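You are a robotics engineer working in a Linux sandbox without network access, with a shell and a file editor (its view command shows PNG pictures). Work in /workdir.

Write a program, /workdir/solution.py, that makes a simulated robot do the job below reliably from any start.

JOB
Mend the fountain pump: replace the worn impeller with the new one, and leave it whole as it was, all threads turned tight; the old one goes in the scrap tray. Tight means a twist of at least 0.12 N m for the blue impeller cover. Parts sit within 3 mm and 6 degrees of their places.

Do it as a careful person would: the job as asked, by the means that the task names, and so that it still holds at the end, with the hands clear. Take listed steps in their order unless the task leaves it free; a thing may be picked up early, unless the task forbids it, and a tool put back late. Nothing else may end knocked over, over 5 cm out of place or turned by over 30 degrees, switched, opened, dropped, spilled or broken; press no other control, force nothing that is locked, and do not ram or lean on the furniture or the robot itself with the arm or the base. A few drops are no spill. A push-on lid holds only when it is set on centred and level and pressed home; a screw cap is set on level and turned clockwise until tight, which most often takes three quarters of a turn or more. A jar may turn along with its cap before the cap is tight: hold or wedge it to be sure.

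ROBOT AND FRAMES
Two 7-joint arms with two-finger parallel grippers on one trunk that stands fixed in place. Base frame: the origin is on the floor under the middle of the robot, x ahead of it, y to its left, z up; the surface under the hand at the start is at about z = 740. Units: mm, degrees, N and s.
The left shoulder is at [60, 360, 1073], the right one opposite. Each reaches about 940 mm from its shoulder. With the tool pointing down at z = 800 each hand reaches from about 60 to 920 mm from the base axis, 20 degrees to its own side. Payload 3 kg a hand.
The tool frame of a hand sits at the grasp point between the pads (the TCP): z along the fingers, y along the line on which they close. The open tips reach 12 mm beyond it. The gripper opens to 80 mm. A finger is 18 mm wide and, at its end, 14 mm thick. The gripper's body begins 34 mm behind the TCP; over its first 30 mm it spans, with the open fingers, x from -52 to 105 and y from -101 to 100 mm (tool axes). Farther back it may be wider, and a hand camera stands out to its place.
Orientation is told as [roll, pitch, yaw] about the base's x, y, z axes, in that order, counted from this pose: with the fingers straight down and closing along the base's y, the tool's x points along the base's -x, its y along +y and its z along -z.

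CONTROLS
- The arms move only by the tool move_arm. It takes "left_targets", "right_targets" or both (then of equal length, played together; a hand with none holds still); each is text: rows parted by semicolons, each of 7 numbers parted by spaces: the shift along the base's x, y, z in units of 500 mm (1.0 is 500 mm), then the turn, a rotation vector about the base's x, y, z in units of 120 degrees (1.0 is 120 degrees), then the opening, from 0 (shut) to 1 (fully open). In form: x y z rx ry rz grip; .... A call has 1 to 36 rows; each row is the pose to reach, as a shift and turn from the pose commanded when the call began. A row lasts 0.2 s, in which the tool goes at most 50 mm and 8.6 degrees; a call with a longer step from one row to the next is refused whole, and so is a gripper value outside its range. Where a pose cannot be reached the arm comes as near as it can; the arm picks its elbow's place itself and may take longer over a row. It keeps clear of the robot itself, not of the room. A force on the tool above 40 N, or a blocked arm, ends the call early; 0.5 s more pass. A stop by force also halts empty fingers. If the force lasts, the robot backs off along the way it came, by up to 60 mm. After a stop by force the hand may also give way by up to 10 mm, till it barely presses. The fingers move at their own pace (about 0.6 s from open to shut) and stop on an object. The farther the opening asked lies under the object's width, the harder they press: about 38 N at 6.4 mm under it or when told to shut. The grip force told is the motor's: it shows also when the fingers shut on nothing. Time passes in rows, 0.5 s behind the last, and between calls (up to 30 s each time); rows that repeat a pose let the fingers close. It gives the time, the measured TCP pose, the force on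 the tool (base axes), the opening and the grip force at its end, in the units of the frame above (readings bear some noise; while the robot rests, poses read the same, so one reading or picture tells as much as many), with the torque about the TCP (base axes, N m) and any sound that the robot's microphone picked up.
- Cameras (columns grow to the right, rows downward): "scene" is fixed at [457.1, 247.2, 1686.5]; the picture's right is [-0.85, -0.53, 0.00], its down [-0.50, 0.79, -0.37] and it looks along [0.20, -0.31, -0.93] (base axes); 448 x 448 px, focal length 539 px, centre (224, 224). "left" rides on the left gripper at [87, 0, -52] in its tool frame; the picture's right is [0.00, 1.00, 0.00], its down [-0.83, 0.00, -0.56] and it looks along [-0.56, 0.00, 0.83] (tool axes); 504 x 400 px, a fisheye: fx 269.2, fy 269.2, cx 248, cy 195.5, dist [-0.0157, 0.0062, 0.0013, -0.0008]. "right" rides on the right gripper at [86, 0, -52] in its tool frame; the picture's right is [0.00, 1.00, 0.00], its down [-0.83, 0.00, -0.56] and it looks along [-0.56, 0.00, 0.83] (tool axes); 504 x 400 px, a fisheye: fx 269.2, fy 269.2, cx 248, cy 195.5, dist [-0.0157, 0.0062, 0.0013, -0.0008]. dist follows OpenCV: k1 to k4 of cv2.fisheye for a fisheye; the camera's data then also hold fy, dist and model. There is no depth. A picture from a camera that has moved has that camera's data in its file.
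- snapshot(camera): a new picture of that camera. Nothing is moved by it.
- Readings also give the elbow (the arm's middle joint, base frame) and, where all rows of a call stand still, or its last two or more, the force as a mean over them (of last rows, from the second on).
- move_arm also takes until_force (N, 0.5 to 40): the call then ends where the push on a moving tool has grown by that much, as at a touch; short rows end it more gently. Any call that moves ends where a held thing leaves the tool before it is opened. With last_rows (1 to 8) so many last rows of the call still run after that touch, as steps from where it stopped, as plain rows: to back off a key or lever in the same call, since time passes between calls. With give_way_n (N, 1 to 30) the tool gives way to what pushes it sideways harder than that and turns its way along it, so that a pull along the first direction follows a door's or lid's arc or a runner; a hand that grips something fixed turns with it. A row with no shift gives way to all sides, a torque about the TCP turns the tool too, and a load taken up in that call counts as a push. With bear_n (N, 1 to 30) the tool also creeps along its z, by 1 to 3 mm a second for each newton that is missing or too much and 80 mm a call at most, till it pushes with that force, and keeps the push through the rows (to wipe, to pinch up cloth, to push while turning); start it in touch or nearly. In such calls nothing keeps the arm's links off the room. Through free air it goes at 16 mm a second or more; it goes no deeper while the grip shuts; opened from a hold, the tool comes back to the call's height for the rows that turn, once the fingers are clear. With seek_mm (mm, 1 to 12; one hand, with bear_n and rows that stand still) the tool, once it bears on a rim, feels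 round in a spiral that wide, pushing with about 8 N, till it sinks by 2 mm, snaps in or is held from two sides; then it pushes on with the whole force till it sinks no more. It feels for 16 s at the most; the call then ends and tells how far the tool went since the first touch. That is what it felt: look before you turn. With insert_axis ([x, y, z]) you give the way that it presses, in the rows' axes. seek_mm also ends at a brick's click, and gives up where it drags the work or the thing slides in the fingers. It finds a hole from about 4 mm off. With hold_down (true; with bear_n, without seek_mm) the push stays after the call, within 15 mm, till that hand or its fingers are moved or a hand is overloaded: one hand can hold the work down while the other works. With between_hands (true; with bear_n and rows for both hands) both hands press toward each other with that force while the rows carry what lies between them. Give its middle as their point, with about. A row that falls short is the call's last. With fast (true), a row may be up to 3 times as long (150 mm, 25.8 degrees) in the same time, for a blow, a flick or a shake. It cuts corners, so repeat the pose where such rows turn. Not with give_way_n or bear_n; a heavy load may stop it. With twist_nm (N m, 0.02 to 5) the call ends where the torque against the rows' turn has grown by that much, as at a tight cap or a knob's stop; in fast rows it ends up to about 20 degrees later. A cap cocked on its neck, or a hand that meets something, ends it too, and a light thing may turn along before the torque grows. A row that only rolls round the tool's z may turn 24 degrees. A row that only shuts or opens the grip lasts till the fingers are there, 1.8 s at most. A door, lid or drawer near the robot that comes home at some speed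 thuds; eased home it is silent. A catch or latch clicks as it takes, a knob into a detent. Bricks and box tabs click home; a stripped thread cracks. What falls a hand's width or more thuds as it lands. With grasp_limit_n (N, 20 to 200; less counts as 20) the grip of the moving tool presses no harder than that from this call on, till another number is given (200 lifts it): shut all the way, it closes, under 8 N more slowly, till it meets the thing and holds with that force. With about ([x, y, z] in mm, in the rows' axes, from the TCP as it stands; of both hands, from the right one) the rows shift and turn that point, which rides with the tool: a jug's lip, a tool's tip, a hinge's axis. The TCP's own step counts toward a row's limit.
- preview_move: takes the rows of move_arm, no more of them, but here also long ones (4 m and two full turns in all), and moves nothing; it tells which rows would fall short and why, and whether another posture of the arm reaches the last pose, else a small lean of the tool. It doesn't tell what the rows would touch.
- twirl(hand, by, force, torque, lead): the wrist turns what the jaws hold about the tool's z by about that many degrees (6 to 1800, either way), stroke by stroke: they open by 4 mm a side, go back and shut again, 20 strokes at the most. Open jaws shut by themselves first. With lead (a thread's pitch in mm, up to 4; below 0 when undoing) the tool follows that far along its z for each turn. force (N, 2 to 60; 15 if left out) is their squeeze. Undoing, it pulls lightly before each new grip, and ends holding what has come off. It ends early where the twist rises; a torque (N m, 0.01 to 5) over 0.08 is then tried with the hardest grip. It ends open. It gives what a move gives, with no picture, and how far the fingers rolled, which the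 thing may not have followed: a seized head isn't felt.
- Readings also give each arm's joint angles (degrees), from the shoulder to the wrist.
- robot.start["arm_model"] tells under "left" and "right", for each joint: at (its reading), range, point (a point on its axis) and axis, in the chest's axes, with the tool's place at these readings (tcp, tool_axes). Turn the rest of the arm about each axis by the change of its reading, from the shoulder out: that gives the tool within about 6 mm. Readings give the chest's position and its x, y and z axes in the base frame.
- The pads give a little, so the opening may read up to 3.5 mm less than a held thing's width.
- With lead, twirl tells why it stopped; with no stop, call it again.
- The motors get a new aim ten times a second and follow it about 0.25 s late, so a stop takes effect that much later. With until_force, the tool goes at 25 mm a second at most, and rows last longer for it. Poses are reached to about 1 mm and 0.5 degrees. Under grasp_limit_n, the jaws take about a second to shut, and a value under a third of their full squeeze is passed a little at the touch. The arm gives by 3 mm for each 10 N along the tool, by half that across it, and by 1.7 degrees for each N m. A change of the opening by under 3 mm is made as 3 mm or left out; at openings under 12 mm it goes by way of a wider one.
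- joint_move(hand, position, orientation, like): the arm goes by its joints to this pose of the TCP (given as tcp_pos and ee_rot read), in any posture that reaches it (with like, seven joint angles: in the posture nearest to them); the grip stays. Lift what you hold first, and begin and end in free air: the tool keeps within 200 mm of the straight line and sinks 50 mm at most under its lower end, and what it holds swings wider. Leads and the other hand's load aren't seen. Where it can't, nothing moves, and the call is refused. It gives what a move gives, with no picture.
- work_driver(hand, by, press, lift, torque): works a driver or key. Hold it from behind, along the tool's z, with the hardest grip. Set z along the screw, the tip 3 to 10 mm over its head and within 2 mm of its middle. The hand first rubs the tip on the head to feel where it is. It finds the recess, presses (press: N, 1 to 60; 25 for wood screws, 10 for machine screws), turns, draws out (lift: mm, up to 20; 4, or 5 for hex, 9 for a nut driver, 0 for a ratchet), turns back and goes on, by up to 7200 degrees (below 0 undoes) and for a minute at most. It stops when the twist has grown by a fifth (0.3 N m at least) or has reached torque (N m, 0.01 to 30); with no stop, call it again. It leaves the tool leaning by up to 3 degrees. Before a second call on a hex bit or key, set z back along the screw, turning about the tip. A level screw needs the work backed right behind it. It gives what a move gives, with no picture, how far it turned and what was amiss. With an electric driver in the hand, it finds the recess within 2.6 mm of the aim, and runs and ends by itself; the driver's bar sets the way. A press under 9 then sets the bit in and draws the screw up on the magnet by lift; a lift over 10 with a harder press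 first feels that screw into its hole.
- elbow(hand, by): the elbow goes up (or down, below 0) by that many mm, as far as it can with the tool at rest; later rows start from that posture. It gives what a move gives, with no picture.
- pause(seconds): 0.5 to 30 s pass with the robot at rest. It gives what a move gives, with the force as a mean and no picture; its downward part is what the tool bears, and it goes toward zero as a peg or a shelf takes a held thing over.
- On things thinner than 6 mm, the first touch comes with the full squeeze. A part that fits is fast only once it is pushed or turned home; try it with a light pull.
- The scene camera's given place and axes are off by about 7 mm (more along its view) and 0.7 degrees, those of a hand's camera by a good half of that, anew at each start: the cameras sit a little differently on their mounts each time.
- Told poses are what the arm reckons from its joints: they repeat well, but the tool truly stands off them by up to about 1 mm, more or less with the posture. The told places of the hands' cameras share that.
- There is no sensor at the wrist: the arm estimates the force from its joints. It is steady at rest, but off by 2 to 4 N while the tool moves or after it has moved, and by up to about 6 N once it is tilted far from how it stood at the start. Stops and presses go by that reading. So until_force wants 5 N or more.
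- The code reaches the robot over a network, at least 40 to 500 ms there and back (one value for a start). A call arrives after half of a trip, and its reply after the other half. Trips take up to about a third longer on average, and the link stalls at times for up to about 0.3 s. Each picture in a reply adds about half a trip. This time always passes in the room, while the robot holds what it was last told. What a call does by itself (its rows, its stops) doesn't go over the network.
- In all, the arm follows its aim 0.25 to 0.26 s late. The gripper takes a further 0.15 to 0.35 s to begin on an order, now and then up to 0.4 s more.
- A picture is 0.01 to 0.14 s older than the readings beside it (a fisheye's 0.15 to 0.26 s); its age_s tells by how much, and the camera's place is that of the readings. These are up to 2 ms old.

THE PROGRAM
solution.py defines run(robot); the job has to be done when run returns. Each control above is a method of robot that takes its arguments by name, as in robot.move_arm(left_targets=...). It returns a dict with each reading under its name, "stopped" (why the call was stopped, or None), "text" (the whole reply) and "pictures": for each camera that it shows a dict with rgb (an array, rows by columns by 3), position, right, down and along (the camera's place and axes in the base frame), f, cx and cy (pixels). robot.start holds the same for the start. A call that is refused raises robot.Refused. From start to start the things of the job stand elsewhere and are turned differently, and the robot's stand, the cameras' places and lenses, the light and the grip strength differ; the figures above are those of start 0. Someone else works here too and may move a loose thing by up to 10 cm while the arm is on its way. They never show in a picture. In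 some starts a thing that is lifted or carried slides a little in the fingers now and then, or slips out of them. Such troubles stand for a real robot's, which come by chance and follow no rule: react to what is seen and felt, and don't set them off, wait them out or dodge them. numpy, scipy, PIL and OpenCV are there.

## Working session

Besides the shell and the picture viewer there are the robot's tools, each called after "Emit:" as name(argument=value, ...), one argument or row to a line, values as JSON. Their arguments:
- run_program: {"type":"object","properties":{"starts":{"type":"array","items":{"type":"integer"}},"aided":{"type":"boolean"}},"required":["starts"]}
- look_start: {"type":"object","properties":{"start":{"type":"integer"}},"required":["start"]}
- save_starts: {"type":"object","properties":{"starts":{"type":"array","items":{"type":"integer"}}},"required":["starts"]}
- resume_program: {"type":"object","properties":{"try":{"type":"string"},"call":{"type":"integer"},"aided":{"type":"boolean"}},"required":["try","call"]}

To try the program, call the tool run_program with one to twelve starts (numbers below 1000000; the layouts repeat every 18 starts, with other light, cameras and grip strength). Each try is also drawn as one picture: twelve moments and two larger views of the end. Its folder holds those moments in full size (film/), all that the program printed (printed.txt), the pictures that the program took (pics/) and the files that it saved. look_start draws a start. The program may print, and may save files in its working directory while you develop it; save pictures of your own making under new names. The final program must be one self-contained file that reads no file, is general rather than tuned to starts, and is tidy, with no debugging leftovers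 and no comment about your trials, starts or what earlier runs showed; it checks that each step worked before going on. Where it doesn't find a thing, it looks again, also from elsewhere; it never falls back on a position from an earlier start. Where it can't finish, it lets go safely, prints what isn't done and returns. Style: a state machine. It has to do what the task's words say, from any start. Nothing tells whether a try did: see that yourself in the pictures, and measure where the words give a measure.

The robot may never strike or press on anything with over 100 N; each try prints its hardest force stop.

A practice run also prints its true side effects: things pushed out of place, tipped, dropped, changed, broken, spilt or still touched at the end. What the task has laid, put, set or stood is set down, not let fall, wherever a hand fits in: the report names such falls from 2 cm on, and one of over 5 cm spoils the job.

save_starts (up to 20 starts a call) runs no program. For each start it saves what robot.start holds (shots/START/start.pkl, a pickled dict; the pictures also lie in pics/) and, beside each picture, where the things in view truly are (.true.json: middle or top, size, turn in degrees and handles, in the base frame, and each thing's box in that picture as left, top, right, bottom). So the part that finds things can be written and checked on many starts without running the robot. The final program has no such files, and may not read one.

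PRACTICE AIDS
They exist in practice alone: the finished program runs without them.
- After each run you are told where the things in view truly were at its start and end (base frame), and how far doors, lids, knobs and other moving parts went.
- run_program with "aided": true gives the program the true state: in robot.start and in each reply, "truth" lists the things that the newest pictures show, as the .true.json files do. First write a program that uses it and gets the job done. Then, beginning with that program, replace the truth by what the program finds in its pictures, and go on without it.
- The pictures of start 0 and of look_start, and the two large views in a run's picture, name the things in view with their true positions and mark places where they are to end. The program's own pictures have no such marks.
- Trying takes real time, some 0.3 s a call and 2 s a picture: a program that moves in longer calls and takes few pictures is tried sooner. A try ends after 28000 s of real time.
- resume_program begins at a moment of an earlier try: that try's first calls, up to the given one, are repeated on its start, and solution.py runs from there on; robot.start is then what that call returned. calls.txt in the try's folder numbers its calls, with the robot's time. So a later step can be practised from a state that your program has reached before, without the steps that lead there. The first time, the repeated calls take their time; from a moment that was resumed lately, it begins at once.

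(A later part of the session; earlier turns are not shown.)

View /workdir/view/last.png

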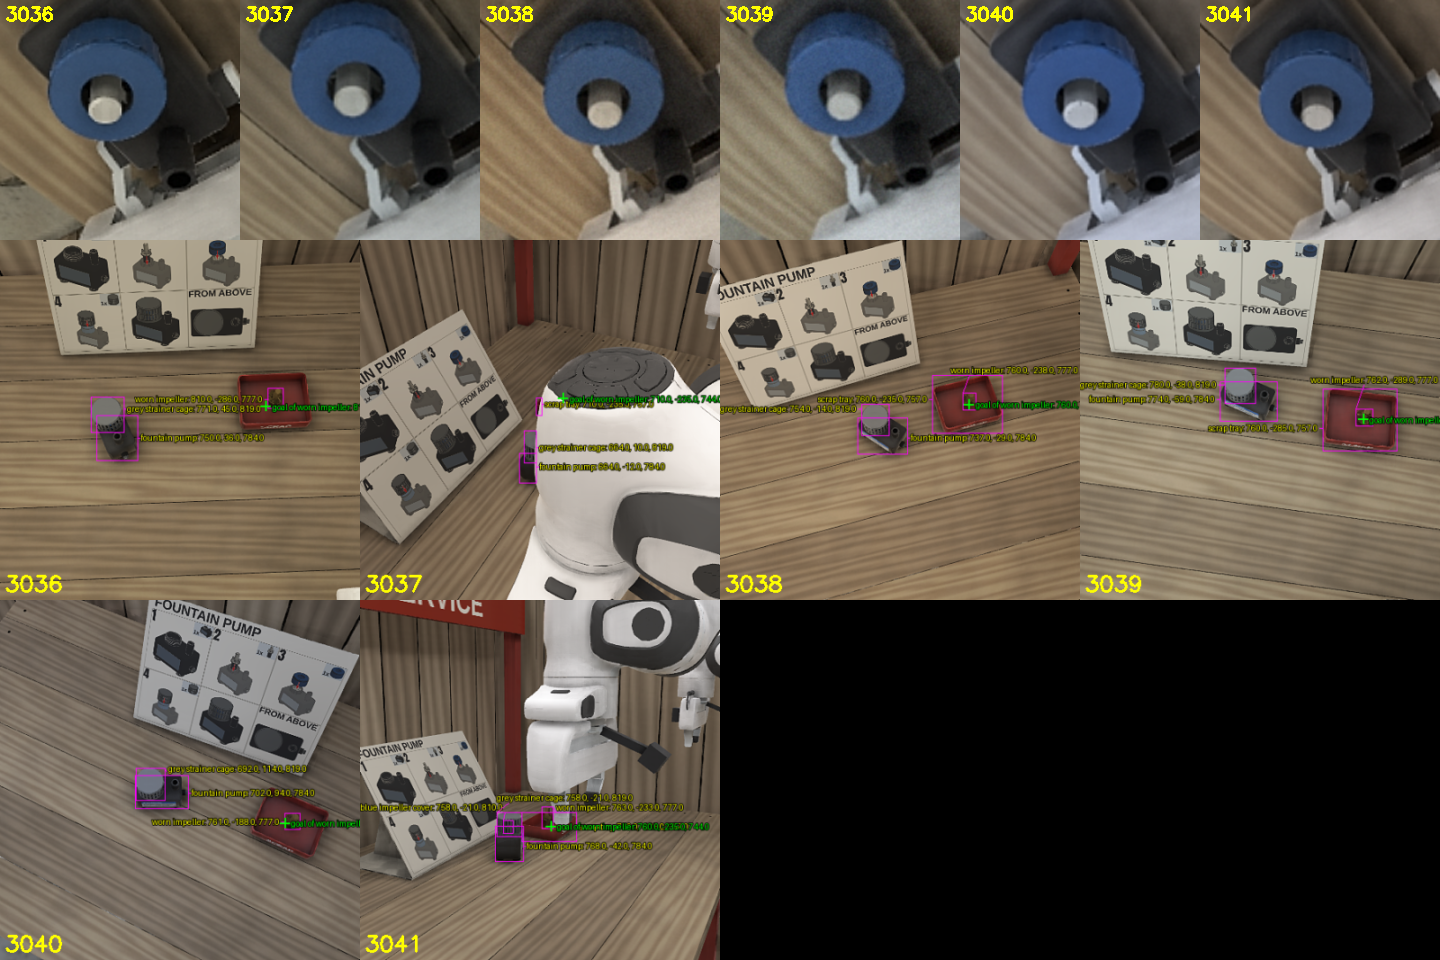

